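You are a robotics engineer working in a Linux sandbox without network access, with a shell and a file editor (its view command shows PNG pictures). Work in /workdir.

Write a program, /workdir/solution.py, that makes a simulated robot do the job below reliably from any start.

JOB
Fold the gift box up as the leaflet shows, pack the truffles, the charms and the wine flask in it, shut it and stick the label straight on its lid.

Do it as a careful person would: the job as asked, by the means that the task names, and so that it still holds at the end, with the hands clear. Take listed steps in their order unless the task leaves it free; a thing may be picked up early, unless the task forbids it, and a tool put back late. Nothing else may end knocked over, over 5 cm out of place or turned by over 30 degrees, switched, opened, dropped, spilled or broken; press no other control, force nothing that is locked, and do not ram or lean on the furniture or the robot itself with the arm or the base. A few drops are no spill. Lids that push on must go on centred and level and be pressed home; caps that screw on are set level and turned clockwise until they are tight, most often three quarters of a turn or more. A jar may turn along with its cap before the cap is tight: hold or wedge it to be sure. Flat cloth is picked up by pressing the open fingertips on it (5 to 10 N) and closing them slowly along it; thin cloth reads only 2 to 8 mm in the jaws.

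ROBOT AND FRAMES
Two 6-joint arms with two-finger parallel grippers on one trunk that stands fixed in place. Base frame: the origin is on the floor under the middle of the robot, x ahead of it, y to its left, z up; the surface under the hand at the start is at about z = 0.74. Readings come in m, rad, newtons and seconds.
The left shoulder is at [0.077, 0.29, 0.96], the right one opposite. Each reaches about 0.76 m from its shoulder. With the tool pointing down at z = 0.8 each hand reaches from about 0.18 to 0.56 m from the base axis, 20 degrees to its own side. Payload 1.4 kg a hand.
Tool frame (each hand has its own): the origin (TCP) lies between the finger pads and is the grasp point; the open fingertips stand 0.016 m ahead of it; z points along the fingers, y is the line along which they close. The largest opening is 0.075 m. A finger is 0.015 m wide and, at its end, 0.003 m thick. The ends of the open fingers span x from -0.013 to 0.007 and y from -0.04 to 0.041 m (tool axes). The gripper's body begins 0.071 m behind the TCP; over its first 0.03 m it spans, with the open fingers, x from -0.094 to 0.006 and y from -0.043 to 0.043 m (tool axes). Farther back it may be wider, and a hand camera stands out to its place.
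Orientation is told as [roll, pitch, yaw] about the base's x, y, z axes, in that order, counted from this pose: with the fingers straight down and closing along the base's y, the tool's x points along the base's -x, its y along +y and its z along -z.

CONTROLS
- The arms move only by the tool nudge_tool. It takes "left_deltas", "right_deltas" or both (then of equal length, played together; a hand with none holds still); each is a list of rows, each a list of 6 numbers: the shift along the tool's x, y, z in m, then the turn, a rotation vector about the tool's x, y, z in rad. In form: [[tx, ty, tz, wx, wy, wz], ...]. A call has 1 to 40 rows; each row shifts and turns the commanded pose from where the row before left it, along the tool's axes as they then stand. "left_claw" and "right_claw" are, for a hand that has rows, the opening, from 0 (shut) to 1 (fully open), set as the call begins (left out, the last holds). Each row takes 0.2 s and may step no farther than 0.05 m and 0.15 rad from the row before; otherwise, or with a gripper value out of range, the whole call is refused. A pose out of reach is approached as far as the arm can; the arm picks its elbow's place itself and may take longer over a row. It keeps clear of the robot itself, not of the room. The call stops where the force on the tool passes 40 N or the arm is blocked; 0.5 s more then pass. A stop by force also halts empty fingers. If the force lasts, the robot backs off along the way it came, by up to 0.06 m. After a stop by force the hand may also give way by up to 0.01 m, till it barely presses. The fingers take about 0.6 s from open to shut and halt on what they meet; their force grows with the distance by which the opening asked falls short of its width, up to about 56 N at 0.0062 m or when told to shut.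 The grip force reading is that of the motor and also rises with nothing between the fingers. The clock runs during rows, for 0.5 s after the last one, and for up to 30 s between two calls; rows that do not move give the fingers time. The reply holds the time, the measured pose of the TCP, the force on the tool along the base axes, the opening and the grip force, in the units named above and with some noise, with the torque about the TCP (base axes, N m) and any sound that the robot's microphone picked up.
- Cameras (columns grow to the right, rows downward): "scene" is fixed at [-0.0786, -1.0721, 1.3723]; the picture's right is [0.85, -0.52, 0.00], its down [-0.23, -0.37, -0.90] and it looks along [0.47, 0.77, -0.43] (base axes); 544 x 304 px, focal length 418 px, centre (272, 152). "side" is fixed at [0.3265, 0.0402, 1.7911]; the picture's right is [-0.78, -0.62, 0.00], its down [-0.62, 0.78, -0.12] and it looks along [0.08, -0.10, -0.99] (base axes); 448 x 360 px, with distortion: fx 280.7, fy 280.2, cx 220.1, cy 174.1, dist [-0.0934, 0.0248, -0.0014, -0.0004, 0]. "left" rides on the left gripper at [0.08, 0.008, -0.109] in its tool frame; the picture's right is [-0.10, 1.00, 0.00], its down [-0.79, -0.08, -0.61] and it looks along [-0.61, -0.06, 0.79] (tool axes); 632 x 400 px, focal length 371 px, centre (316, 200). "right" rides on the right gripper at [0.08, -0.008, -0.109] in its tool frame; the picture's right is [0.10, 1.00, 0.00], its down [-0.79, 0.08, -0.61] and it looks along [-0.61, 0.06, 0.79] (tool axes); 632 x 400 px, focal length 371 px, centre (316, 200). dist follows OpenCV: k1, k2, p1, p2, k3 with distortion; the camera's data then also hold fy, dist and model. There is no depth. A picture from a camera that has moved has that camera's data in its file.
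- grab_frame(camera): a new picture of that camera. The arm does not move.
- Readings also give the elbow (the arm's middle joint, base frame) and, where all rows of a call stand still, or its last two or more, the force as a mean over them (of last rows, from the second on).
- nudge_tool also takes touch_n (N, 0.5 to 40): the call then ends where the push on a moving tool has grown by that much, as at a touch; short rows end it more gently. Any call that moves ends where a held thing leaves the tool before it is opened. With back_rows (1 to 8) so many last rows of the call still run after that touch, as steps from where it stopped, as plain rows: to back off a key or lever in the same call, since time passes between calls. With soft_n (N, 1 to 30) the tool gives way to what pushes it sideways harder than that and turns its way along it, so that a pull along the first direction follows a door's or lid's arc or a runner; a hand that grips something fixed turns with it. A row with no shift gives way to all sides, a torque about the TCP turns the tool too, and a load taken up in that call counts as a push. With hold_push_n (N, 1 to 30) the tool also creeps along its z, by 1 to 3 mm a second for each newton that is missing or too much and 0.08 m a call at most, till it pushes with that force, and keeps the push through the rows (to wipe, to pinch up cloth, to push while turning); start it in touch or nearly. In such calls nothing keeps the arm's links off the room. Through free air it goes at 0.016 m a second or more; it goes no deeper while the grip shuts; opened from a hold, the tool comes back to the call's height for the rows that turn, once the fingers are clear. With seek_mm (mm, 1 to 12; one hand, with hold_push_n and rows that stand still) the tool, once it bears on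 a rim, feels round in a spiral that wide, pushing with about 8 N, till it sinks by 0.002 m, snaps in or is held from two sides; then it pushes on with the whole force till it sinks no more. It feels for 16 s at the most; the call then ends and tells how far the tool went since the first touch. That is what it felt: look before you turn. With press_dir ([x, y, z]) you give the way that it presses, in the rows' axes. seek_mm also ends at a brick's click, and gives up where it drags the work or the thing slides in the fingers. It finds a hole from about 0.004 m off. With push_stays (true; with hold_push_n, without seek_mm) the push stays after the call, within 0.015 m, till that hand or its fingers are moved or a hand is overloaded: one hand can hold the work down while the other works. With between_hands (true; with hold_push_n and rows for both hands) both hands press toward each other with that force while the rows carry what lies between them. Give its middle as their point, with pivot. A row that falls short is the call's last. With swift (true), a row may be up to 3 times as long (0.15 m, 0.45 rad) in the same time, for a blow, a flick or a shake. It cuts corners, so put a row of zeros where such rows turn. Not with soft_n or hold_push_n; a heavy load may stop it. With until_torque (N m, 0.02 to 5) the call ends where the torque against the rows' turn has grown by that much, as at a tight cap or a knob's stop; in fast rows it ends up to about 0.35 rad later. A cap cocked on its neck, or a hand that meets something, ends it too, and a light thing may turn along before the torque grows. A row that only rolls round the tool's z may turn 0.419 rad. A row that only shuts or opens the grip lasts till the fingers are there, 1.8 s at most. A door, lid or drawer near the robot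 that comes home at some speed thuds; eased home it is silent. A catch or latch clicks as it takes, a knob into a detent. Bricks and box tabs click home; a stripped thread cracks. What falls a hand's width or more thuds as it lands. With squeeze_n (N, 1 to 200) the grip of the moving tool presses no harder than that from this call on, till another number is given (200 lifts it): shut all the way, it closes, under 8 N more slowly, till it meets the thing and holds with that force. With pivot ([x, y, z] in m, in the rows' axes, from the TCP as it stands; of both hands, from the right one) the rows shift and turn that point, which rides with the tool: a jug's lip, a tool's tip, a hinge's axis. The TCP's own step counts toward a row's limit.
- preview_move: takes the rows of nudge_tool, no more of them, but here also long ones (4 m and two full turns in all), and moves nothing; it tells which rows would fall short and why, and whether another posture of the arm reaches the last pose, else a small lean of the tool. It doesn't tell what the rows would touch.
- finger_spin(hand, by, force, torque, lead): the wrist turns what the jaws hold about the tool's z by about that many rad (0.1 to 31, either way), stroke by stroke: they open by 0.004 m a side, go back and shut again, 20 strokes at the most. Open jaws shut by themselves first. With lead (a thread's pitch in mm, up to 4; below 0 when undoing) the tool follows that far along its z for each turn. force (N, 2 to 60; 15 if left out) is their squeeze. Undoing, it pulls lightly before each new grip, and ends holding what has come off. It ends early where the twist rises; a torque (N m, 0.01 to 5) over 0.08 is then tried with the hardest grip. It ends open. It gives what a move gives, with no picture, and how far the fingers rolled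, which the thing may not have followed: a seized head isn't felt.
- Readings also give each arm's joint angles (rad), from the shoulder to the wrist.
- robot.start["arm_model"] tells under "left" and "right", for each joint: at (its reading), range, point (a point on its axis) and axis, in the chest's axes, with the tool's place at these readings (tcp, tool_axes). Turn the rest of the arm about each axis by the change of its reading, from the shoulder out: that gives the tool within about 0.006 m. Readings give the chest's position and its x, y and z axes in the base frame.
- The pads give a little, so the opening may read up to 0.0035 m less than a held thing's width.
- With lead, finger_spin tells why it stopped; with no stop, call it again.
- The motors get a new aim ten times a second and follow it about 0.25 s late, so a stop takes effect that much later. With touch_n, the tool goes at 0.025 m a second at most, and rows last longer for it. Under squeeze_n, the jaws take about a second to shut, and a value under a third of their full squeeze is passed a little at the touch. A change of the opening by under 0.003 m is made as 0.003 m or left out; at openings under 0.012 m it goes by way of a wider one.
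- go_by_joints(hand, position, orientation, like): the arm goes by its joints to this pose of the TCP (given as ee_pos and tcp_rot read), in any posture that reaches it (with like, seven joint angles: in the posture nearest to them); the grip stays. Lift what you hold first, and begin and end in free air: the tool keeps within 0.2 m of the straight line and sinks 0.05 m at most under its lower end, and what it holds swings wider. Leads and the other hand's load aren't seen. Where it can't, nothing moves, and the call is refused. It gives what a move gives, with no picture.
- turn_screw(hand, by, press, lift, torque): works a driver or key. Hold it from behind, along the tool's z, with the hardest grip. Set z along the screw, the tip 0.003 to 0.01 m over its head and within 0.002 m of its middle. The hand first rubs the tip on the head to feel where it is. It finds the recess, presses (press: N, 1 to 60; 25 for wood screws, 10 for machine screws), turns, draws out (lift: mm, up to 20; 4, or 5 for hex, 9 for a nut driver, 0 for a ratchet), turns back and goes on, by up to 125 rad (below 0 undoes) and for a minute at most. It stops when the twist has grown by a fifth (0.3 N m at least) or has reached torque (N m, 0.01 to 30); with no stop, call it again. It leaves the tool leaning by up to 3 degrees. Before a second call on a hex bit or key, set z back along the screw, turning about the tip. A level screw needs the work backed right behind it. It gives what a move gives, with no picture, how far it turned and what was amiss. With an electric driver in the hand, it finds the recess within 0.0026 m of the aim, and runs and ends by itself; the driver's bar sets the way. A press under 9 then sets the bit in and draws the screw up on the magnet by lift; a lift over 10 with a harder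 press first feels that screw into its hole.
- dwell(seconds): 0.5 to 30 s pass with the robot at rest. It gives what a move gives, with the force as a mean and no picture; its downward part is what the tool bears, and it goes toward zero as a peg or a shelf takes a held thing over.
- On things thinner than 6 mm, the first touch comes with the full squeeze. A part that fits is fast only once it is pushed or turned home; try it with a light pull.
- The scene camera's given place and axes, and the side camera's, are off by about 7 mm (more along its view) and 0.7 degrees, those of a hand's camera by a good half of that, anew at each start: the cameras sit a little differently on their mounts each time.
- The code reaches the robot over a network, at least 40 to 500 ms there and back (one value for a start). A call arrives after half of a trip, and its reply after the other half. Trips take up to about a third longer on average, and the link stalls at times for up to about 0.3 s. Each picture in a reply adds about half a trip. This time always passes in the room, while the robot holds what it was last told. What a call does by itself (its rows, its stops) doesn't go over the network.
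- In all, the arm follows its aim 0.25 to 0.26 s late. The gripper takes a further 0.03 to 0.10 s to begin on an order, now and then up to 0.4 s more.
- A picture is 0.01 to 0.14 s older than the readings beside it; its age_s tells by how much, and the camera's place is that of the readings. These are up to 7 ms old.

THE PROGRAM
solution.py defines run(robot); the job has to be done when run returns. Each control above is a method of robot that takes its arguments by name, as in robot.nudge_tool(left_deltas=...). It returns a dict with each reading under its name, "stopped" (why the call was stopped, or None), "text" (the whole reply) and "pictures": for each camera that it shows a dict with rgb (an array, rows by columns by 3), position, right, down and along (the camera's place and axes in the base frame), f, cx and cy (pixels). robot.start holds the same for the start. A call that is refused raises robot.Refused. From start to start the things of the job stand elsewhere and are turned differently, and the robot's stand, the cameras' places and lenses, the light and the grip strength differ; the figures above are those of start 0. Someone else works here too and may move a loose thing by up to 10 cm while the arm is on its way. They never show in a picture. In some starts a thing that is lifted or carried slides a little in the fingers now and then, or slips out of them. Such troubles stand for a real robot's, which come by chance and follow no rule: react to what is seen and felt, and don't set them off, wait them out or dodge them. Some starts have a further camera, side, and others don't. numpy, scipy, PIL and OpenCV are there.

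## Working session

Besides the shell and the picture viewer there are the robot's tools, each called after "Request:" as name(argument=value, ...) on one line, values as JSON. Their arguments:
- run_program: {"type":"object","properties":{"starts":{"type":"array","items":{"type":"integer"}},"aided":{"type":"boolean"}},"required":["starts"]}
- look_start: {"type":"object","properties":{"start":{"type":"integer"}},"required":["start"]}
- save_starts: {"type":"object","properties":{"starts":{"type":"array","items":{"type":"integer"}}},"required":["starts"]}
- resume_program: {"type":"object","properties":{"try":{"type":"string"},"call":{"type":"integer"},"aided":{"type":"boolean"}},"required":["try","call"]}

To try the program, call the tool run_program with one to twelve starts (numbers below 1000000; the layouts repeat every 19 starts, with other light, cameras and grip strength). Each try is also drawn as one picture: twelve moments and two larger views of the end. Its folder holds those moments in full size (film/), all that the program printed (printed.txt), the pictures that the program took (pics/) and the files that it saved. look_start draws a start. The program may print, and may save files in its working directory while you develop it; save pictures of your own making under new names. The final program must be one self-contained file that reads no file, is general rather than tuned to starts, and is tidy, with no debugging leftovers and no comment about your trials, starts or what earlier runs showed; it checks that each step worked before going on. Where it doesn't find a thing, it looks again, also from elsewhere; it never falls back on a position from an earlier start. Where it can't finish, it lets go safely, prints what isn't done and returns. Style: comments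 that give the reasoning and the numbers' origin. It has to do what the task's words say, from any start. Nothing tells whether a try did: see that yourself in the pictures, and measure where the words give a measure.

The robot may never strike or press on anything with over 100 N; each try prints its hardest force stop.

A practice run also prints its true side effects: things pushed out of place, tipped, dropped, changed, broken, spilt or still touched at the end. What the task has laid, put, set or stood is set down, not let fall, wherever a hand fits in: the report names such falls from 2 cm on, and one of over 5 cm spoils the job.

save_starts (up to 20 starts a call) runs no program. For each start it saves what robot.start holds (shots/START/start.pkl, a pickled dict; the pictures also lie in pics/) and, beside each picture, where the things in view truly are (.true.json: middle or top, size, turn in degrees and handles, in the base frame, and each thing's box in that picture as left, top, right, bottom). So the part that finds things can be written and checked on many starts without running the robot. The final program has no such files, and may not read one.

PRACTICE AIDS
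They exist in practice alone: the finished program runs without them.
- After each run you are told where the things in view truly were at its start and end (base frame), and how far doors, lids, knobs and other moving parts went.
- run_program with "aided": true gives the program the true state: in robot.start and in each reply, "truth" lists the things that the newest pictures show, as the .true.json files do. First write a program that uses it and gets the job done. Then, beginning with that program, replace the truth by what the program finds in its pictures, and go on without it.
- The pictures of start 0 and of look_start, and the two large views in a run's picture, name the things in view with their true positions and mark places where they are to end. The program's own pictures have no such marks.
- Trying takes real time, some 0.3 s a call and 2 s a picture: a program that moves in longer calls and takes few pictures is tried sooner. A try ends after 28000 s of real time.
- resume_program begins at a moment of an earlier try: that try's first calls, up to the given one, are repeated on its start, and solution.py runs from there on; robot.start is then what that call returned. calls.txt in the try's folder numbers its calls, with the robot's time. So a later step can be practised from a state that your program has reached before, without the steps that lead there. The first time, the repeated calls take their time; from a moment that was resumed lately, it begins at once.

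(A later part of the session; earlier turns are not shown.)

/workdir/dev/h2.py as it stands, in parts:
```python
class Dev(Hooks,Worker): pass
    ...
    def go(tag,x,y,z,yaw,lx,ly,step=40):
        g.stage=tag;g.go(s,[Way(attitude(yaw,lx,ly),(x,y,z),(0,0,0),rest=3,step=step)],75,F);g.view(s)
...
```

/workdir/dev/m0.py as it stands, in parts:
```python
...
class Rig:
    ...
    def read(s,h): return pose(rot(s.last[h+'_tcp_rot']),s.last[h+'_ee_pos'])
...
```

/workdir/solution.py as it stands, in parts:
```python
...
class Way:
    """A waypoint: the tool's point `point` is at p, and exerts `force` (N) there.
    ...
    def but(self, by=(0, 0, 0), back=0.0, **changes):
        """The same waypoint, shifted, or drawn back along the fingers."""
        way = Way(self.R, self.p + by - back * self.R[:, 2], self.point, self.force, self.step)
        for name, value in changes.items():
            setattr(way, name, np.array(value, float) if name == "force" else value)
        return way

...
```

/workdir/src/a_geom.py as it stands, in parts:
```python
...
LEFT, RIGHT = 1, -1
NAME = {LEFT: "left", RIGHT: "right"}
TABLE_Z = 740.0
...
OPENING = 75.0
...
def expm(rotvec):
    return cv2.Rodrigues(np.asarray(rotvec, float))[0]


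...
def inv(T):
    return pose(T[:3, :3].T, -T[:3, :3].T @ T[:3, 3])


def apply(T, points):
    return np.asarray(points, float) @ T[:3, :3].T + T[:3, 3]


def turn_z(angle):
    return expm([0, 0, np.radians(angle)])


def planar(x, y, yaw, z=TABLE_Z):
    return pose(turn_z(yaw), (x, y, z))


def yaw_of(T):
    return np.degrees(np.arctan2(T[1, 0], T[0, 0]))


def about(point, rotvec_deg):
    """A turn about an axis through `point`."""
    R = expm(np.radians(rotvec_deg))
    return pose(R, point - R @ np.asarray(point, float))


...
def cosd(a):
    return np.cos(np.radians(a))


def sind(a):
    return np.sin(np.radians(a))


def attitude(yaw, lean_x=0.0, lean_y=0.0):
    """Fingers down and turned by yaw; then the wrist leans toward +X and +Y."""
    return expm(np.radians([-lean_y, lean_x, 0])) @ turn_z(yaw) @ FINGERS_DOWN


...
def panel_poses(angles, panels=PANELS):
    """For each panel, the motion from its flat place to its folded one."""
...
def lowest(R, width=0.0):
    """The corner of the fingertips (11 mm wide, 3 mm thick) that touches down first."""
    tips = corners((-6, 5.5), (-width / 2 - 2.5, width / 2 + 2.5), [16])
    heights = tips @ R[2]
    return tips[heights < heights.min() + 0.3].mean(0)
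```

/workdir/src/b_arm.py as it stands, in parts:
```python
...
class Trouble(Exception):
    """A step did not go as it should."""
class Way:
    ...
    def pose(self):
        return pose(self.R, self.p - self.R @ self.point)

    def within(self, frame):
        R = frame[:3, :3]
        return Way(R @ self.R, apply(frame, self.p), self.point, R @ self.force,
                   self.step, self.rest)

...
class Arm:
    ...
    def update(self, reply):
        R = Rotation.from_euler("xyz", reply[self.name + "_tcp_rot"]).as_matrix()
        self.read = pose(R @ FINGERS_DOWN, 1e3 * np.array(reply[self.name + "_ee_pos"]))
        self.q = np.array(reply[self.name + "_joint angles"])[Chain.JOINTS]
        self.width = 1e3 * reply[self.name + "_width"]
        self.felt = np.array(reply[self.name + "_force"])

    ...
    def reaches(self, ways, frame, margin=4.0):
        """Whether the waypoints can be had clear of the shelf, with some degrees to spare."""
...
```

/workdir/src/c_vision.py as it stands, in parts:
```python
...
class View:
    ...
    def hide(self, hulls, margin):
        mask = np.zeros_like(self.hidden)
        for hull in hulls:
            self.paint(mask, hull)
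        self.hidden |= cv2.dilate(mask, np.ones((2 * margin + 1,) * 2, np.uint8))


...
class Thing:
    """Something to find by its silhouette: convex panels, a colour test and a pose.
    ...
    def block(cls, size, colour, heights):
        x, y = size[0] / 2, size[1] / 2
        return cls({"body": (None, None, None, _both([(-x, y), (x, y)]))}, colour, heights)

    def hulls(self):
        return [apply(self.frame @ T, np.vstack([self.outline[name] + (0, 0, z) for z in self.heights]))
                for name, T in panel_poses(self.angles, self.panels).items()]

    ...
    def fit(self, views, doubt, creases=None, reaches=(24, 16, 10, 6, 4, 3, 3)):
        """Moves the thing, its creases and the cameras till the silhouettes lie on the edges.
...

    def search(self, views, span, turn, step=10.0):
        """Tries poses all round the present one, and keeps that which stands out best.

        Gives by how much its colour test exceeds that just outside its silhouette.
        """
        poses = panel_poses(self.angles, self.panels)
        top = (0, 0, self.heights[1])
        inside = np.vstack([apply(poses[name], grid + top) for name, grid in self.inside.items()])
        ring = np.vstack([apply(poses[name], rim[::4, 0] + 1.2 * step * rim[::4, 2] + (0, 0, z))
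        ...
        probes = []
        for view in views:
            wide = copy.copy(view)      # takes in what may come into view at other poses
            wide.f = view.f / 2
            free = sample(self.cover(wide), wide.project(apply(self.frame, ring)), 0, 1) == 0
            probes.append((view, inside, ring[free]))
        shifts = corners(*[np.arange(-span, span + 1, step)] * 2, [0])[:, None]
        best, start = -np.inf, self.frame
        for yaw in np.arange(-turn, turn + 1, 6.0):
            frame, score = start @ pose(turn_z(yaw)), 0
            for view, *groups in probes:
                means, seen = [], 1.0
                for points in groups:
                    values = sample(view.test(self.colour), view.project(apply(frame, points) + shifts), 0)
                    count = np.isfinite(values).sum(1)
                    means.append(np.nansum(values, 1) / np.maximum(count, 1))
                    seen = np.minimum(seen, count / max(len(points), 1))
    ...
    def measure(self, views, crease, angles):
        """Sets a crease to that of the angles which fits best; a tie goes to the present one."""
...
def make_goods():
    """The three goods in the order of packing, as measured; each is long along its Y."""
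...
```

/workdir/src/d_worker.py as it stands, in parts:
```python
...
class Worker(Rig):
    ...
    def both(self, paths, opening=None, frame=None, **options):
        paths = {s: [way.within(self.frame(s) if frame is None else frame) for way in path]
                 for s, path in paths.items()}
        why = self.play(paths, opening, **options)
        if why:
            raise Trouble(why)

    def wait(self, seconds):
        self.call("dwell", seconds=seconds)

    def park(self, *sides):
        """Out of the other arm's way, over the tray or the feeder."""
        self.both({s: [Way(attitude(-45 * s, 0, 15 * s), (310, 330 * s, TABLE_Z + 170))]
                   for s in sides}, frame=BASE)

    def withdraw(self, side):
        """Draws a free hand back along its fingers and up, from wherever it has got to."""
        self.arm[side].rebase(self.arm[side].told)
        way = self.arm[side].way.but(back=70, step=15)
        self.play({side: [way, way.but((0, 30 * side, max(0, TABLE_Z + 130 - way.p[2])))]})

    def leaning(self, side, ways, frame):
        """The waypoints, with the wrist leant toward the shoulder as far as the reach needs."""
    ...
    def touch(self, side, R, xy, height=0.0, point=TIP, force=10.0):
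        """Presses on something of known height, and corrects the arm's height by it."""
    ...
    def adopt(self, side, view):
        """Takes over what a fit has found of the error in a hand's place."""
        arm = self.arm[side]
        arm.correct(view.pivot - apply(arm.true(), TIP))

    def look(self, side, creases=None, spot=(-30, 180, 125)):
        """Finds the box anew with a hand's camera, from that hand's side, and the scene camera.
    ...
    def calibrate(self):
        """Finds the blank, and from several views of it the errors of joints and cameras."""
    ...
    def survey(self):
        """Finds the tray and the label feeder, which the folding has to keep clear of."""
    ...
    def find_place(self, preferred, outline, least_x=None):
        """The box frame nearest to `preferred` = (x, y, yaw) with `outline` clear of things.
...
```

```bash
cd /workdir && cat > src/e_fold.py <<'E'


# ---------------------------------------------------------------- folding floor and walls

# The creases are stiff, and spring back by half of their turn or by some 60 degrees,
# whichever is less. So each is bent well past its place, with the box held against it.

def on_panel(name, angles, X, Y, gap=0.0):
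    """A point of the flat blank, `gap` outside the folded panel, and the panel's inward normal."""
    T = panel_poses(angles)[name]
    return apply(T, (X, Y, -gap)), T[:3, 2]


def front_grip(s, out=30, Y=62, z=28, tilt=0):
    """The jaws on the front wall; the wrist leans `out` to leave room for the other arm."""
    R = expm([0, np.radians(tilt), 0]) @ attitude(-90 * s, 0, out * s)
    return Way(R, (-56.5 + z * sind(tilt), Y * s, z * cosd(tilt)), step=15)


def wall_grip(s):
    """The jaws deep on a rolled side wall, near its front end and so clear of the lid."""
    return Way(attitude(0, -8, 0), (-26, 90 * s, 10), step=15)


def clamp(X, z, Y=97, force=(0, 0, 0), step=15):
    """The right hand, open and laid nearly flat; (X, Y, z) is for the near finger's back."""
    return Way(attitude(-90, 0, -63), (X, -Y, z), (-13.7, -39, 6.8), force, step)


FLAPS = [(X, Y) for X in (-52, 0, 52) for Y in (-243, 243)]
FAR_END = [(300, -55), (300, 55), (208, -143), (208, 143)]


class Folder(Worker):
    """Folds the blank into an open box."""

    def attempt(self, what, step, *arguments, tries=3):
        """Runs a step, which checks its own result, till it has worked."""
        for _ in range(tries):
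            try:
                return step(*arguments)
            except Trouble as trouble:
                why = trouble
                for s in NAME:
                    if s in self.holds:
                        self.hold(s, 8)
                    elif self.arm[s].way.p[2] < TABLE_Z + 160:
                        self.withdraw(s)
        raise Trouble("%s: %s" % (what, why))

    def check(self, side, crease, expected, least, creases=None):
        """Looks whether a crease has stayed bent."""
        self.box.angles[crease] = expected
        views = self.look(side, {crease: 12, **(creases or {})})
        self.box.measure(views, crease, self.box.angles[crease] + np.arange(-90, 31, 10))
        if self.box.angles[crease] < least:
            raise Trouble("the crease has not stayed bent")

    # ------------------------------------------------------------ holding the box

    def take(self, side, way, approach, opening, push):
        self.go(side, approach + [way], opening)
        self.go(side, [way.but(rest=3)], 0)
        self.holds[side] = self.box.frame, way
        self.hold(side, push)

    def hold(self, side, push):
        """Presses the held box on the table, where friction keeps it in place."""
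        self.go(side, [self.holds[side][1].but(force=(0, 0, -push), rest=1)])

    def take_front(self, side, way, push):
        self.take(side, way, [way.but((-5, 15 * side, 35), 65, step=40), way.but(back=50)], 28, push)

    def take_wall(self, side, push):
        way = wall_grip(side)
        self.take(side, way, [way.but(back=85, step=40, rest=2)], 34, push)

    def let_go(self, side):
        way = self.holds[side][1]
        self.hold(side, 0)
        self.go(side, [way.but(rest=2), way.but(back=(95 - way.p[2]) / -way.R[2, 2])], 27)
        del self.holds[side]

    def carry(self, side, place, push):
        """Slides the held box to another place."""
        frame, way = self.holds[side]
        self.holds[side] = place @ inv(self.box.frame) @ frame, way
        self.box.frame = place
        self.go(side, [way.but((0, 0, 2)), way.but(force=(0, 0, -push), rest=2)])

    # ------------------------------------------------------------ the front and back walls

    def make_room(self):
        """Pushes the blank away from the robot, if the shelf bars the way to its front edge."""

        def least_x(yaw):
            return 218 + 134 * cosd(yaw) + 24 * abs(sind(yaw))

        start, yaw = self.box.frame, yaw_of(self.box.frame)
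        if start[0, 3] > least_x(yaw) - 4:
            return
        goal = self.find_place((start[0, 3], start[1, 3], yaw), FLAPS + FAR_END,
                               lambda yaw: least_x(yaw) + 6)
        # A fingertip in each of two opposite corners between ear and flap steers it fully.
        lead = LEFT if yaw_of(goal) < 0 else RIGHT

        def corner(s, gap, z, squeeze=0.0, step=40):
            inward = np.array([s * lead, -s, 0])
            return Way(attitude(-90 * s, 4), (-61.5 * s * lead, 147 * s, z) - gap * inward,
                       force=squeeze * inward - (0, 0, 2.5 * (z == 0)), step=step)

        self.both({s: [corner(s, 14, 110), corner(s, 14, 20)] for s in NAME}, {s: 0 for s in NAME})
        for s in NAME:
            self.touch(s, corner(s, 0, 0).R, corner(s, 14, 0).p[:2], force=7)
        paths = {s: [corner(s, 14, 0).within(start), corner(s, 0, 0, 3, 5).within(start)] for s in NAME}
        for t in np.linspace(0, 1, 7)[1:]:
            frame = planar(*((1 - t) * start + t * goal)[:2, 3], (1 - t) * yaw + t * yaw_of(goal))
            for s in NAME:
                paths[s].append(corner(s, 0, 0, 3, 8).within(frame))
        self.both(paths, frame=BASE)
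        self.box.frame = goal
        self.both({s: [corner(s, 0, 0, 3).but(rest=3), corner(s, 6, 1, step=5), corner(s, 10, 15, step=7),
                       corner(s, 14, 110)] for s in NAME})

    def lift_front(self):
        """Raises the front wall off the table and takes it in the jaws; gives that hand.

        Nothing fits under the flat card. So one hand pins the floor while a fingertip of the
        other bears on the wall's cut edge and lifts it by friction, till it slips off near
        30 degrees. The wall then stays high enough for the fingertip to get under it.
        """
        for k in range(3):
            s = LEFT if yaw_of(self.box.frame) < 0 else RIGHT
            self.park(-s)
            self.look(s, {"front": 5}, (-60, 150, 110))
            before = self.box.frame
            self.make_room()
            if self.box.frame is before:
                break
        lean, pad, Y = attitude(50 * s, 11, -37 * s), (0, -20 * s, 16), 48 * s

        def pin(push, against=0.0):
            return Way(lean, (-3, 12 * s, 1.5), lowest(lean), (-against, 0, -push))

        def beside(tilt, X, z, force=(0, 0, 0), step=40):
            return Way(attitude(-90 * s, -tilt), (X, Y, z), pad, force, step)

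        def lifting(angle, tilt, push, up=0.0, under=0.0):
            X = -56.5 - 71 * cosd(angle) + under * np.tan(np.radians(tilt))
            return beside(tilt, X, 71 * sind(angle) - under, (push, 0, up))

        self.both({-s: [pin(0).but((3, -82 * s, 120)), pin(0).but((0, 0, 18))],
                   s: [beside(4, -136, 100).but((0, 40 * s, 0)), beside(4, -136, 20)]}, {-s: 0, s: 40})
        self.touch(-s, lean, pin(0).p[:2], 1.5, lowest(lean))
        self.both({-s: [pin(21)], s: [beside(4, -135, 15)]})
        self.touch(s, attitude(-90 * s, -4), (-135, Y), 0, pad, 7)
        self.go(s, [beside(4, -135, 0, (0, 0, -4)), beside(4, -125, 0, (3, 0, -4), 4).but(rest=1)])
        # The crease takes up to 4.5 N at the edge, and the friction there is 0.5: hence 9 N.
        self.both({s: [beside(4, -127.5, 0, (push, 0, -3)) for push in (4.5, 6, 7.5, 9)],
                   -s: [pin(21, against) for against in (2.3, 3.5, 4.7, 5.9)]})
        self.go(s, [lifting(angle, 4 + angle / 3, 9, min(angle / 4, 2)) for angle in range(3, 28, 3)])
        self.both({s: [lifting(27, 15, 4), lifting(24, 16, 0, 0, -3), beside(17, -134, 25),
                       beside(17, -134, 4, step=9)], -s: [pin(17, 3), pin(17)]})
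        self.touch(s, attitude(-90 * s, -17), (-133, Y), 0, pad, 6)
        self.both({s: [lifting(4, 17, push, 0, 4) for push in (1, 3, 5, 6)],
                   -s: [pin(17, against) for against in (1, 2, 3, 4)]})
        self.go(s, [lifting(angle, 17, 6, 2, 4) for angle in (8, 12, 17, 22, 27)])
        self.both({s: [lifting(angle, 18, push, 1, under) for angle, push, under in
                       ((33, 5.5, 4), (40, 5, 5), (47, 4, 8), (54, 3.5, 13), (62, 3, 22))],
                   -s: [pin(17, against) for against in (4, 3, 3, 2, 2)]})
        way = front_grip(s, tilt=-18)
        self.both({s: [way.but(step=8, rest=1)], -s: [pin(12)]}, {s: 20})
        self.go(s, [way.but(rest=3)], 0)
        self.go(-s, [pin(0), pin(0).but((13, -82 * s, 100))])
        self.holds[s] = self.box.frame, way
        try:
            self.check(-s, "front", 72, 50)
        except Trouble:
            self.let_go(s)
            raise
        return s

    def flip(self):
        """Creases the back wall, which is too stiff to lift by friction with the lid on it.

        The left hand pins it, and the right swings the floor up and over it by the front wall.
        """
        lean = attitude(-90, 20, 40)
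        pin = Way(lean, (112, 82, 1.5), lowest(lean))

        def swung(angle, inward, onward):
            radial, tangent = np.array([-cosd(angle), 0, sind(angle)]), np.array([sind(angle), 0, cosd(angle)])
            way = front_grip(RIGHT, z=27, tilt=min(angle / 3 - 5, 8))
            return way.but((113, 0, 1) + 113 * radial, force=onward * tangent - inward * radial, step=12)

        self.go(LEFT, [pin.but((5, 48, 90)), pin.but((0, 0, 14))], 0)
        self.touch(LEFT, lean, pin.p[:2], 1.5, pin.point)
        self.go(LEFT, [pin.but(force=(0, 0, -19))])
        self.go(RIGHT, [swung(angle, min(angle / 10, 10), 3) for angle in range(6, 103, 6)])
        # From here on the floor presses the crease on the table, and the pin is in its way.
        self.go(LEFT, [pin.but((38, 58, 70)), Way(attitude(-45, -10, 20), (130, 270, 190), pin.point)])
        self.go(RIGHT, [swung(angle, 10 if angle < 120 else 7, 3) for angle in (110, 116, 122, 128, 134, 143)])
        self.wait(5)
        self.go(RIGHT, [swung(angle, 3 * (angle > 60), -1) for angle in range(130, -1, -10)])
        self.hold(RIGHT, 10)
        self.check(LEFT, "back", 62, 45, {"lid": 5})

    # ------------------------------------------------------------ the ears

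    def fold_back_ear(self, s, top):
        """Pushes the ear round from behind; that also draws the back wall upright."""
        ear, rest = ("back ear", s), self.box.angles["back"]

        def at(angle, wall, yaw, lean_x, lean_y, push=0.0, gap=4):
            p, normal = on_panel(ear, {"back": min(wall, 87) if s == RIGHT else wall, ear: angle},
                                 82.5, 128 * s, gap)
            return Way(attitude(yaw * s, lean_x, lean_y * s), p, force=push * normal, step=8)

        behind = at(0, rest - 6, 10, 0, 49, gap=16)
        self.go(s, [behind.but((0, 70 * s, 70), step=40), behind.but(step=15)], 0)
        self.go(s, [at(0, max(rest, 70), 10, 0, 49, 1), at(0, 90, 10, 0, 49, 2), at(30, 90, 25, -5, 47, 3),
                    at(60, 90, 42, -12, 43, 2), at(90, 90, 55, -17, 40, 2), at(115, 88, 60, -20, 40, 2),
                    at(top, 84, 60, -22, 40, 2)])
        self.wait(3)
        clear = at(90, 85, 55, -17, 40, gap=12)
        self.go(s, [clear, clear.but((-10, 70 * s, 70), step=20)])
        self.check(s, ear, top - 62, 55, {"back": 8, "lid": 4})

    def fold_front_ear(self, s):
        ear = "front ear", s

        def at(angle, yaw, lean_x, lean_y, push=0.0, gap=4):
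            p, normal = on_panel(ear, {"front": 90, ear: angle}, -98.5, 126 * s, gap)
            return Way(attitude(yaw * s, lean_x, lean_y * s), p, force=push * normal, step=8)

        before = at(0, -70, -10, 25, gap=15)
        self.go(s, [before.but((0, 50 * s, 90), step=40), before.but(step=15)], 0)
        self.go(s, [at(0, -70, -10, 25, 2), at(22, -65, -12, 25, 3), at(45, -60, -14, 25, 3),
                    at(68, -55, -12, 27, 2), at(90, -50, -10, 30, 2), at(115, -50, -8, 33, 2),
                    at(144, -50, -8, 38, 2)])
        self.wait(3)
        clear = at(85, -50, -10, 30, gap=12)
        self.go(s, [at(110, -50, -8, 33), clear, clear.but((0, 50 * s, 80), step=20)])
        self.check(s, ear, 80, 55, {"back": 4, "lid": 3})

    # ------------------------------------------------------------ the side walls

    def raise_flap(self, s):
        """The holding hand tips the box, so that the other can fork the flap and crease it."""
        grip = self.holds[-s][1]
        lift = (1, 0, 16) if s == LEFT else (0, 0, 1)

        def fork(Y, z, lean=48, force=(0, 0, 0), step=12):
            return Way(attitude(0, 0, lean * s), (-15, Y * s, z), (0, 32.5 * s, 16), force, step)

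        def at(angle, radius, lean, push=0.0):
            return fork(93.4 + radius * cosd(angle) + 1.5 * sind(angle),
                        1.5 + radius * sind(angle) - 1.5 * cosd(angle), lean,
                        (0, -s * push * sind(angle), push * cosd(angle)))

        self.both({-s: [grip.but(lift).within(about((0, -93 * s, 0), (4.8 * s, 0, 0)))],
                   s: [fork(255, 90, step=40)]}, {s: 65})
        self.go(s, [fork(254, 12, step=25), fork(220, 11, step=8)])
        self.both({-s: [grip.but((0, 0, 2)), grip.but(force=(0, 0, -10))],
                   s: [at(7, 125, 48), at(12, 122, 48, 0.5)]})
        # The fork moves in toward the crease: pushed at its end, the flap would bend at the next one.
        self.go(s, [at(20, 112, 48, 1), at(30, 102, 48, 2), at(45, 97, 45, 2), at(60, 95, 38, 2),
                    at(78, 95, 30, 2)])
        self.wait(3)
        self.go(s, [at(55, 97, 40), at(35, 105, 48), at(25, 135, 48), at(22, 165, 48), at(45, 200, 40)])
        self.box.angles.update({("top", s): 4, ("inner", s): 3})
        self.check(s, ("outer", s), 26, 14, {("top", s): 4, "back": 3, "lid": 3})

    def clamp_walls(self):
        """Holds the front and back walls upright with the right hand alone.

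        Its far finger draws the back wall in by the flat back ear, and the back of its near
        finger presses the folded front ear down, which rights the front wall.
        """
        slope = 1 / np.tan(np.radians(self.box.angles["back"]))
        self.go(RIGHT, [clamp(20, 190, 150, step=40), clamp(14 + 130 * slope, 190, 112, step=40)], OPENING)
        self.go(RIGHT, [clamp(12 + 130 * slope, 130, 110), clamp(15 + 74 * slope, 74, 100), clamp(0, 72),
                        clamp(-22, 72, force=(-1.5, 0, 0), step=8), clamp(-22, 62, force=(-2, 0, -3), step=3),
                        clamp(-22, 62, force=(-3, 0, -13), step=3).but(rest=2)])
        self.holds[RIGHT] = self.box.frame, self.arm[RIGHT].way.within(inv(self.box.frame))
        self.let_go(LEFT)
        self.box.angles.update(front=90, back=86)

    def set_walls(self):
        """Eases the clamp till both walls lean out a little.

        Leaning in, a wall would stop the inner wall; leaning out by over 8 degrees, its ear would.
        """
        for _ in range(4):
            self.look(LEFT, {"front": 6, "back": 5, "lid": 3, ("outer", LEFT): 4})
            front, back = self.box.angles["front"] - 86, self.box.angles["back"] - 86
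            if max(abs(front), abs(back)) < 2:
                return
            # A degree is 1.1 mm at the height of the far finger, and 0.65 mm at the near one's.
            frame, way = self.holds[RIGHT]
            way = way.but(np.clip((0.8 * back, 0, 1.1 * front), -5, 5), rest=2)
            self.holds[RIGHT] = frame, way
            self.go(RIGHT, [way])

    def roll_wall(self, s):
        """Stands the outer wall up, and turns the inner wall over it into the box."""
        angles = self.box.angles
        end = on_panel(("inner", s), angles, 0, 240 * s)[0]
        under = min(22, np.degrees(np.arctan2(end[2], abs(end[1]) - 93.4)) - 8)

        def stick(angle, radius, lean, push=0.0):
            normal = np.array([0, -s * sind(angle), cosd(angle)])
            p = (-36, s * (93.4 + radius * cosd(angle)), 1.5 + radius * sind(angle))
            return Way(attitude(0, -7, lean * s), p - 5 * normal, force=push * normal, step=12)

        def over(angle, radius, lean, push=3.0):
            normal = np.array([0, -s * sind(angle), cosd(angle)])
            p = (-36, s * (90 + radius * cosd(angle)), 72 + radius * sind(angle))
            return Way(attitude(0, -7, lean * s), p - 3 * normal, (0, -39 * s, 16), push * normal, 10)

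        self.go(s, [stick(45, 200, 40).but(step=40), stick(under - 2, 170, 40), stick(under, 128, 40)], 0)
        self.go(s, [stick(45, 126, 40, 1), stick(60, 124, 36, 1.5), stick(75, 122, 28, 1.5),
                    stick(90, 120, 22, 2), over(100, 50, 20, 0).but((0, 2 * s, 0))])
        # Opened, the inner finger goes on with the flap while the outer one stays outside the box.
        self.go(s, [over(100, 50, 20, 0).but(rest=2)], OPENING)
        self.go(s, [over(110, 45, 20), over(130, 42, 18), over(150, 42, 15), over(170, 42, 12),
                    over(190, 48, 8), over(210, 54, 4)])

    def lock_wall(self, s):
        """Pinches the two layers together and slides down them, till the tabs click into the floor."""
        grip, clicks = wall_grip(s), self.clicks
        for _ in range(3):
            for width in (55, 40, 25):
                self.go(s, [grip.but((0, s * min(5 - width / 2, 0), 28), rest=1)], width)
            self.go(s, [grip.but((0, -2 * s, 28), rest=3)], 0)
            self.go(s, [grip.but((0, 0, 28), rest=3)], 0, squeeze_n=18)
            self.go(s, [grip.but(force=(0, 0, -20), step=4, rest=1)])
            self.go(s, [grip.but(rest=2)], 0, squeeze_n=200)
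            if self.clicks > clicks:
                self.holds[s] = self.box.frame, grip
                self.box.angles.update({(name, s): 90 for name in
                                        ("outer", "top", "inner", "front ear", "back ear")})
                return
            self.go(s, [grip.but(rest=2), grip.but((0, 0, 28))], 30)
        raise Trouble("the %s wall's tabs don't click home" % NAME[s])

    def seat_wall(self, s):
        """Presses the wall's top down on the ears, which sets the front and back walls square."""
        R = wall_grip(s).R
        above = Way(R, (-30, 89 * s, 92), lowest(R))
        self.go(s, [above.but(rest=1), above.but((8, -2 * s, -10), rest=1)], 0)
        self.go(s, [above.but((8, -2 * s, -17), force=(0, 0, -18), step=3, rest=3), above.but(step=8)])

    # ------------------------------------------------------------ in the leaflet's order

    def fold(self):
        s = self.attempt("raising the front wall", self.lift_front)
        self.holds[s] = self.holds[s][0], front_grip(s, tilt=-12)
        self.carry(s, self.find_place((297, 0, 0), FLAPS + FAR_END + [
            (-15, 262), (100, 250), (160, 245), (100, -243), (150, -243)]), 0)
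        self.holds[s] = self.holds[s][0], front_grip(s)
        self.hold(s, 6)
        self.box.angles["front"] = 90
        self.look(-s, {"front": 3})
        if s == LEFT:
            self.take_front(RIGHT, front_grip(RIGHT), 6)
            self.let_go(LEFT)
            self.look(LEFT, {"front": 3})
        self.attempt("raising the back wall", self.flip)
        self.attempt("folding an ear", self.fold_back_ear, LEFT, 138)
        self.attempt("folding an ear", self.fold_front_ear, LEFT)
        self.attempt("raising the left wall", self.raise_flap, LEFT)

        self.carry(RIGHT, self.find_place((340, 20, 0), [
            (-58, 170), (58, 170), (-70, -275), (0, -275), (100, -275)]), 8)
        self.look(LEFT, {"back": 3, "lid": 3, ("outer", LEFT): 4})
        self.take_front(LEFT, front_grip(LEFT, 28, 56, 45), 8)
        self.let_go(RIGHT)
        self.look(RIGHT, {"back": 3, "lid": 3})
        self.attempt("folding an ear", self.fold_front_ear, RIGHT)
        self.clamp_walls()
        self.set_walls()
        self.roll_wall(LEFT)
        self.lock_wall(LEFT)
        self.go(RIGHT, [clamp(-10, 75, step=10), clamp(20, 78, 104), clamp(30, 130, 125, step=30),
                        clamp(20, 160, 160, step=30)])
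        del self.holds[RIGHT]

        self.carry(LEFT, self.find_place((325, 60, 0), [
            (-60, 105), (60, 105), (-25, -355), (30, -355), (80, -355)]), 8)
        self.box.angles.update(front=83, back=83)
        self.look(RIGHT, {"front": 3, "back": 3, "lid": 4})
        self.attempt("folding an ear", self.fold_back_ear, RIGHT, 146)
        self.attempt("raising the right wall", self.raise_flap, RIGHT)
        self.roll_wall(RIGHT)
        self.lock_wall(RIGHT)
        for s in NAME:
            self.hold(-s, 8)
            self.let_go(s)
            self.seat_wall(s)
            if s == LEFT:
                self.take_wall(s, 8)
        self.box.angles.update(front=89, back=89, lid=0)
        self.park(RIGHT)
E
cat > src/f_pack.py <<'E'


# ---------------------------------------------------------------- packing, shutting, labelling

LID_TOP = 71.5
LABEL_PLACE = pose(None, (0, -18, LID_TOP))     # on the leaflet it lies right of the lid's middle
LABEL_ON_FEEDER = pose(None, (-43, 0, 75))      # it overhangs toward the robot


def on_tuck(lid, tuck):
    """The motions of the tuck flap and of the lid, from their flat places."""
    poses = panel_poses({"back": 89, "lid": lid, "tuck": tuck})
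    return poses["tuck"], poses["lid"]


class Job(Folder):
    """Packs, shuts and labels the folded box."""

    def __init__(self, robot):
        super().__init__(robot)
        self.goods = make_goods()
        self.label = Thing.block((80, 70), white, (0, 0.2))
        self.stack = 3.0                # height of the floor, or of the goods on it

    # ------------------------------------------------------------ the goods

    def find_item(self, item):
        """Finds one of the goods, on the tray or off it, and ends with the open hand over it."""
        down = attitude(-90)
        for x, y in ((0, 0), (0, -130), (-100, 0), (100, 0), (0, 100)):
            centre = self.tray.frame[:3, 3] + (x, y, 0)
            self.aim(LEFT, down, centre, 340)
            view = self.view(LEFT)
            view.hide(self.box.hulls(), 3)
            item.frame = planar(*centre[:2], 0)
            if item.search([view], 180, 180, 12, 15) < 0.3:
                continue
            for height in (110, 42):
                item.search([view], 16, 12, 4)
                item.fit([view], (8, 6), reaches=(10, 6, 4, 3))
                spot = apply(inv(self.tray.frame), item.frame[:3, 3])
                item.frame[2, 3] = TABLE_Z - 5 * (abs(spot[0]) > 135 or abs(spot[1]) > 75)
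                frame = item.frame @ pose(turn_z(180 * (abs(yaw_of(item.frame)) > 90)))
                self.go(LEFT, self.leaning(LEFT, [Way(down, (0, (height - 42) / 2, height), rest=SETTLE)], frame),
                        frame=frame)
                view = self.view(LEFT)
            if item.search([view], 20, 12, 4) > 0.2 and item.fit([view], (8, 6), reaches=(14, 10, 6, 4, 3)) > 0.5:
                self.adopt(LEFT, view)
                return item.frame @ pose(turn_z(180 * (abs(yaw_of(item.frame)) > 90)))
        raise Trouble("it isn't found")

    def pack_item(self, name, Y):
        """Lays one of the goods on those that are in the box, lengthwise, with its middle at Y."""
        item, down = self.goods[name], attitude(-90)
        # The way between box and tray leads round the lid's wing.
        route = [Way(down, p, step=30) for p in ((-25, 150, 105), (10, 200, 105))]
        self.look(LEFT, {"lid": 3})
        frame = self.find_item(item)
        grip = self.leaning(LEFT, [Way(down, (0, 0, 8), step=12)], frame)[0]
        self.go(LEFT, [grip.but(rest=1)], frame=frame)
        self.go(LEFT, [grip.but(rest=5)], 0, frame, squeeze_n=30)
        try:
            self.check_grip()
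            self.go(LEFT, [grip.but((0, 0, 12), step=6), grip.but((0, 0, 92), step=25)], frame=frame)
            self.check_grip()
            self.go(LEFT, route[::-1] + [Way(down, (-15, 60, 105), step=30), Way(down, (-5, Y, 100), rest=3)])
            self.check_grip()
        except Trouble:
            self.go(LEFT, [self.arm[LEFT].way.but(rest=2)], OPENING, BASE, squeeze_n=200)
            raise
        laid = Way(down, (0, Y, self.stack + 3), step=4)
        self.go(LEFT, [laid.but((0, 0, 9), step=20), laid.but(force=(0, 0, -4), rest=1)])
        self.go(LEFT, [laid.but((0, 0, 1), rest=2)], 58, squeeze_n=200)
        self.go(LEFT, [Way(down, (0, Y, 70), step=20), Way(down, (-8, Y, 100), step=20), route[0]])
        self.stack += item.heights[1] - 5

    def check_grip(self):
        if not 38 < self.arm[LEFT].width < 56:      # the goods are 46 to 50 mm wide
            raise Trouble("it isn't in the jaws")

    def pack(self):
        # Turned to the left, the upright lid is out of the way of the left wrist.
        self.carry(LEFT, self.find_place((358, 0, 27), [
            (-60, 160), (0, 200), (56, 200), (-60, -120), (56, -160)]), 5)
        self.let_go(LEFT)
        self.go(LEFT, [Way(wall_grip(LEFT).R, (-62, 90, 105)), Way(attitude(-90), (-62, 130, 105))])
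        # The first lies to the left, as the fingers widen to the right; the others leave room
        # for a finger beside the left wall.
        for name, Y in zip(self.goods, (10, 0, -4)):
            self.attempt("packing the " + name, self.pack_item, name, Y, tries=4)

    # ------------------------------------------------------------ the lid

    def fold_wing(self, s):
        wing = "wing", s

        def at(angle, yaw, lean_x, lean_y, push=0.0, gap=4):
            # The push first swings the lid forward a little.
            p, normal = on_panel(wing, {"back": 89, "lid": 2.7 * push * cosd(angle), wing: angle},
                                 188, 130 * s, gap)
            return Way(attitude(yaw * s, lean_x, lean_y * s), p, force=push * normal, step=9)

        behind = at(0, 10, 0, 45, gap=16)
        self.go(s, [behind.but((-20, 75 * s, 60), step=40), behind.but((0, 45 * s, 35), step=20), behind], 0)
        self.go(s, [at(0, 10, 0, 45, 1), at(30, 25, -7, 43, 3), at(60, 42, -15, 40, 3), at(90, 55, -24, 36, 3),
                    at(120, 60, -32, 34, 3), at(148, 60, -38, 34, 3)])
        self.wait(3)
        clear = at(85, 55, -24, 36, gap=14)
        self.go(s, [at(120, 60, -32, 34), clear, clear.but((-20, 50 * s, 40), step=20)])
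        self.check(s, wing, 86, 70, {"lid": 4})

    def fold_tuck(self):
        """Takes the tuck flap from the side and twists it, with the lid drawn back against that."""

        def pinch(lid, tuck, push=0.0):
            T, lid_pose = on_tuck(lid, tuck)
            z, x = np.array([-sind(68), -cosd(68), 0]), np.array([-cosd(68), sind(68), 0])
            return Way(T[:3, :3] @ np.c_[x, np.cross(z, x), z], apply(T, (265, 40, 1.5)),
                       force=-push * lid_pose[:3, 2], step=14)

        lid, tuck = self.box.angles.get("lid", 0), self.box.angles.get("tuck", 0)
        grip = pinch(lid - 2, tuck + 12)
        self.go(LEFT, [grip.but((-50, 90, -20), 50, step=40), grip.but(back=50), grip], 50)
        self.go(LEFT, [grip.but(rest=3)], 0)
        self.go(LEFT, [pinch(-42 * t, 12 + 82 * t, 4.5) for t in (0.33, 0.67, 1)])
        self.wait(1)
        self.go(LEFT, [pinch(-12, 48)])
        self.go(LEFT, [pinch(-12, 48).but(rest=2), pinch(-16, 48).but(back=52),
                       pinch(-16, 48).but((-50, 100, -30), 52, step=40)], 40)
        self.box.angles["lid"] = -12
        self.check(LEFT, "tuck", 48, 30, {"lid": 6})

    def close_lid(self):
        """One finger keeps the tuck flap in past the front wall, while the other brings the lid down."""

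        def near(lid, tuck, width, push=0.0, gap=0.0, tilt=0):
            T = on_tuck(lid, tuck)[0]
            return Way(expm([0, np.radians(tilt), 0]) @ attitude(-90, 0, 22), apply(T, (281.5, 25, -0.5 - gap)),
                       (5.5, -width / 2, 16), push * T[:3, 2], 10)

        def far(lid, tilt, push=0.0, gap=0.0):
            T = on_tuck(lid, 0)[1]
            return Way(expm([0, np.radians(tilt), 0]) @ attitude(-90, 0, 22), apply(T, (191, 25, -0.5 - gap)),
                       (5.5, 31, 16), (0, 0, -push), 7)

        lid, tuck = self.box.angles["lid"], self.box.angles["tuck"]
        above = near(lid, tuck, 55, gap=30)
        self.go(LEFT, [above.but((-30, 140, 20), step=40), above.but((0, 0, 18), step=40), above,
                       near(lid, tuck, 55, gap=8)], 55)
        self.go(LEFT, [near(max(lid, l), max(tuck, t), 55, push) for l, t, push in
                       ((-9, 55, 1), (-3, 70, 2), (2, 85, 3), (3, 100, 3.5), (3, 112, 3.5))])
        self.go(LEFT, [near(max(lid, l), 116, 47, tilt=min(0, 31 - l)).but(force=(-0.5, 0, -4.5), rest=2 * (l == 5))
                       for l in (5, 15, 30, 45, 55, 62, 68)], 47)
        self.go(LEFT, [far(70, -15, 4), far(72, 0, 5).but(rest=1), far(78, 3, 5), far(84, 3, 6), far(89, 3, 7),
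                       far(91, 3, 10)], 62)
        self.wait(2)
        self.go(LEFT, [far(90, 3, gap=6), far(90, 3, gap=15), far(90, 3, gap=70).but(step=20)])
        self.box.angles.update({"tuck": 90, ("wing", LEFT): 90, ("wing", RIGHT): 90})
        self.check(LEFT, "lid", 90, 85)

    def shut(self):
        self.look(LEFT, {"lid": 3})
        self.go(LEFT, [Way(attitude(-90), (-62, 130, 105)), Way(wall_grip(LEFT).R, (-62, 90, 105))])
        self.take_wall(LEFT, 8)
        self.carry(LEFT, self.find_place((345, 0, 8), [
            (-60, 120), (60, 120), (-57, -215), (60, -215)]), 14)
        self.look(RIGHT, {"lid": 3})
        self.attempt("folding a wing", self.fold_wing, RIGHT)
        self.take_front(RIGHT, front_grip(RIGHT, 42, 46, 48), 14)
        self.let_go(LEFT)
        self.go(LEFT, [Way(wall_grip(LEFT).R, (-62, 110, 110))])
        self.look(LEFT, {"lid": 3})
        self.attempt("folding a wing", self.fold_wing, LEFT)
        self.attempt("folding the tuck flap", self.fold_tuck)
        self.let_go(RIGHT)
        self.park(RIGHT)
        self.look(LEFT, {"lid": 4, "tuck": 6})
        self.attempt("shutting the lid", self.close_lid)

    # ------------------------------------------------------------ the label

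    def find_label(self):
        for k in range(4):
            self.aim(RIGHT, attitude(0), apply(self.feeder.frame, (-20, 0, 75)), 230 + 40 * k)
            view = self.view(RIGHT, screened=False)
            self.feeder.search([view, self.view(None, screened=False)], 110, 24)
            self.feeder.fit([view], (15, 8))
            self.label.frame = self.feeder.frame @ LABEL_ON_FEEDER
            self.label.search([view], 12, 6, 3)
            if self.label.fit([view], (6, 4), reaches=(10, 6, 4, 3, 3)) > 0.6:
                return self.adopt(RIGHT, view)
        raise Trouble("the label isn't found")

    def label_attitude(self):
        """The flattest attitude in which the right hand can both take the label and lay it."""
        for pitch, heading in itertools.product((52, 58, 64, 70), (0, 12, -12, 24, -24)):
            z, x = turn_z(heading)[:, 0], -turn_z(heading)[:, 1]
            R = expm([0, np.radians(pitch), 0]) @ np.c_[x, np.cross(z, x), z]
            ways = [Way(R, p) for p in ((-55, 0, 45), (-46, 0, 0), (-22, 0, 0), (20, 0, 90))]
            if all(self.arm[RIGHT].reaches(ways, frame, 2) for frame in
                   (self.label.frame, self.box.frame @ LABEL_PLACE)):
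                return R
        raise Trouble("the label is out of reach")

    def peel_label(self, R):
        """Lifts the overhanging end with the lower finger, shuts on it, and peels the label off."""

        def lower(X, z, width):
            return Way(R, (X, 0, z), (0, -np.sign(R[2, 1]) * width / 2, 16), step=4)

        self.go(RIGHT, [Way(R, (-55, 0, 45), rest=SETTLE)], 36, self.label.frame)
        view = self.view(RIGHT, screened=False)
        if self.label.fit([view], (3, 2), reaches=(14, 10, 6, 4, 3, 3)) < 0.6:
            raise Trouble("the label has been moved")
        self.adopt(RIGHT, view)
        frame = self.label.frame
        self.go(RIGHT, [Way(R, (-46, 0, 6), step=15), lower(-52, -10, 36).but(step=8), lower(-38, -10, 36),
                        lower(-34, -3, 36), lower(-30, 1, 36), lower(-24, 5, 18).but(rest=1)], frame=frame)
        # Shut on at once, the label would stand on edge between the pads.
        self.go(RIGHT, [lower(-24, 5, 18).but(rest=3), lower(-23, 5, 0).but(rest=1)], 18, frame)
        self.go(RIGHT, [lower(-23, 5, 0).but(rest=4)], 0, frame)
        self.go(RIGHT, [Way(R, (z / 2 - 25, 0, z), step=4) for z in (18, 32, 48, 65, 90)], frame=frame)
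        self.view(RIGHT, screened=False)

    def lay_label(self, R):
        """Sets the far edge down first, and rolls the label on along the path of peeling."""
        frame = self.box.frame @ LABEL_PLACE
        lower = (0, -np.sign(R[2, 1]) * 7, 16)
        self.go(RIGHT, [Way(R, (4, -100, 85), step=30), Way(R, (0, 0, 62), step=20, rest=SETTLE)], frame=frame)
        self.view(RIGHT)
        self.go(RIGHT, [Way(R, (0.53 * z - 26, 0, z), step=4, rest=1) for z in (50, 44, 34, 20, 6)], frame=frame)
        self.go(RIGHT, [Way(R, (-26, 0, 4), lower, step=3, rest=2), Way(R, (-56, 0, 6), lower, step=5),
                        Way(R, (-66, 0, 40), lower, step=12)], 14, frame)

    def press_label(self):
        """Dabs the label down all over; rubbing would drag the light box along."""
        R = attitude(45, -15)
        self.go(RIGHT, [Way(R, (30, 0, 25), lowest(R))], 0, self.label.frame)
        for X, Y in itertools.product((28, 0, -32), (0, -24, 24)):
            above = Way(R, (X, Y, 8), lowest(R), step=14)
            self.go(RIGHT, [above, above.but((0, 0, -8), force=(0, 0, -7), step=4, rest=2), above.but(step=5)],
                    frame=self.label.frame)
        self.go(RIGHT, [Way(R, (-30, -30, 80), lowest(R))], frame=self.label.frame)

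    def stick_label(self):
        self.park(LEFT)
        self.look(RIGHT)
        self.find_label()
        R = self.label_attitude()
        self.peel_label(R)
        self.lay_label(R)
        self.label.frame = self.box.frame @ LABEL_PLACE
        self.press_label()
        self.aim(RIGHT, attitude(45), self.label.frame[:3, 3], 220)
        self.view(RIGHT)

    def prepare(self):
        self.calibrate()
        self.survey()
        # The leaflet stands at the back of the table, beyond the blank.
        self.far_limit = max(620, 20 + apply(self.box.frame, [(*p, 0) for p in FAR_END])[:, 0].max())
E
python3 - <<'E'
p='/workdir/src/c_vision.py';s=open(p).read()
s=s.replace("def search(self, views, span, turn, step=10.0):","def search(self, views, span, turn, step=10.0, turn_step=6.0):").replace("np.arange(-turn, turn + 1, 6.0)","np.arange(-turn, turn + 1, turn_step)")
open(p,'w').write(s)
E
```

```text
(no output)
```

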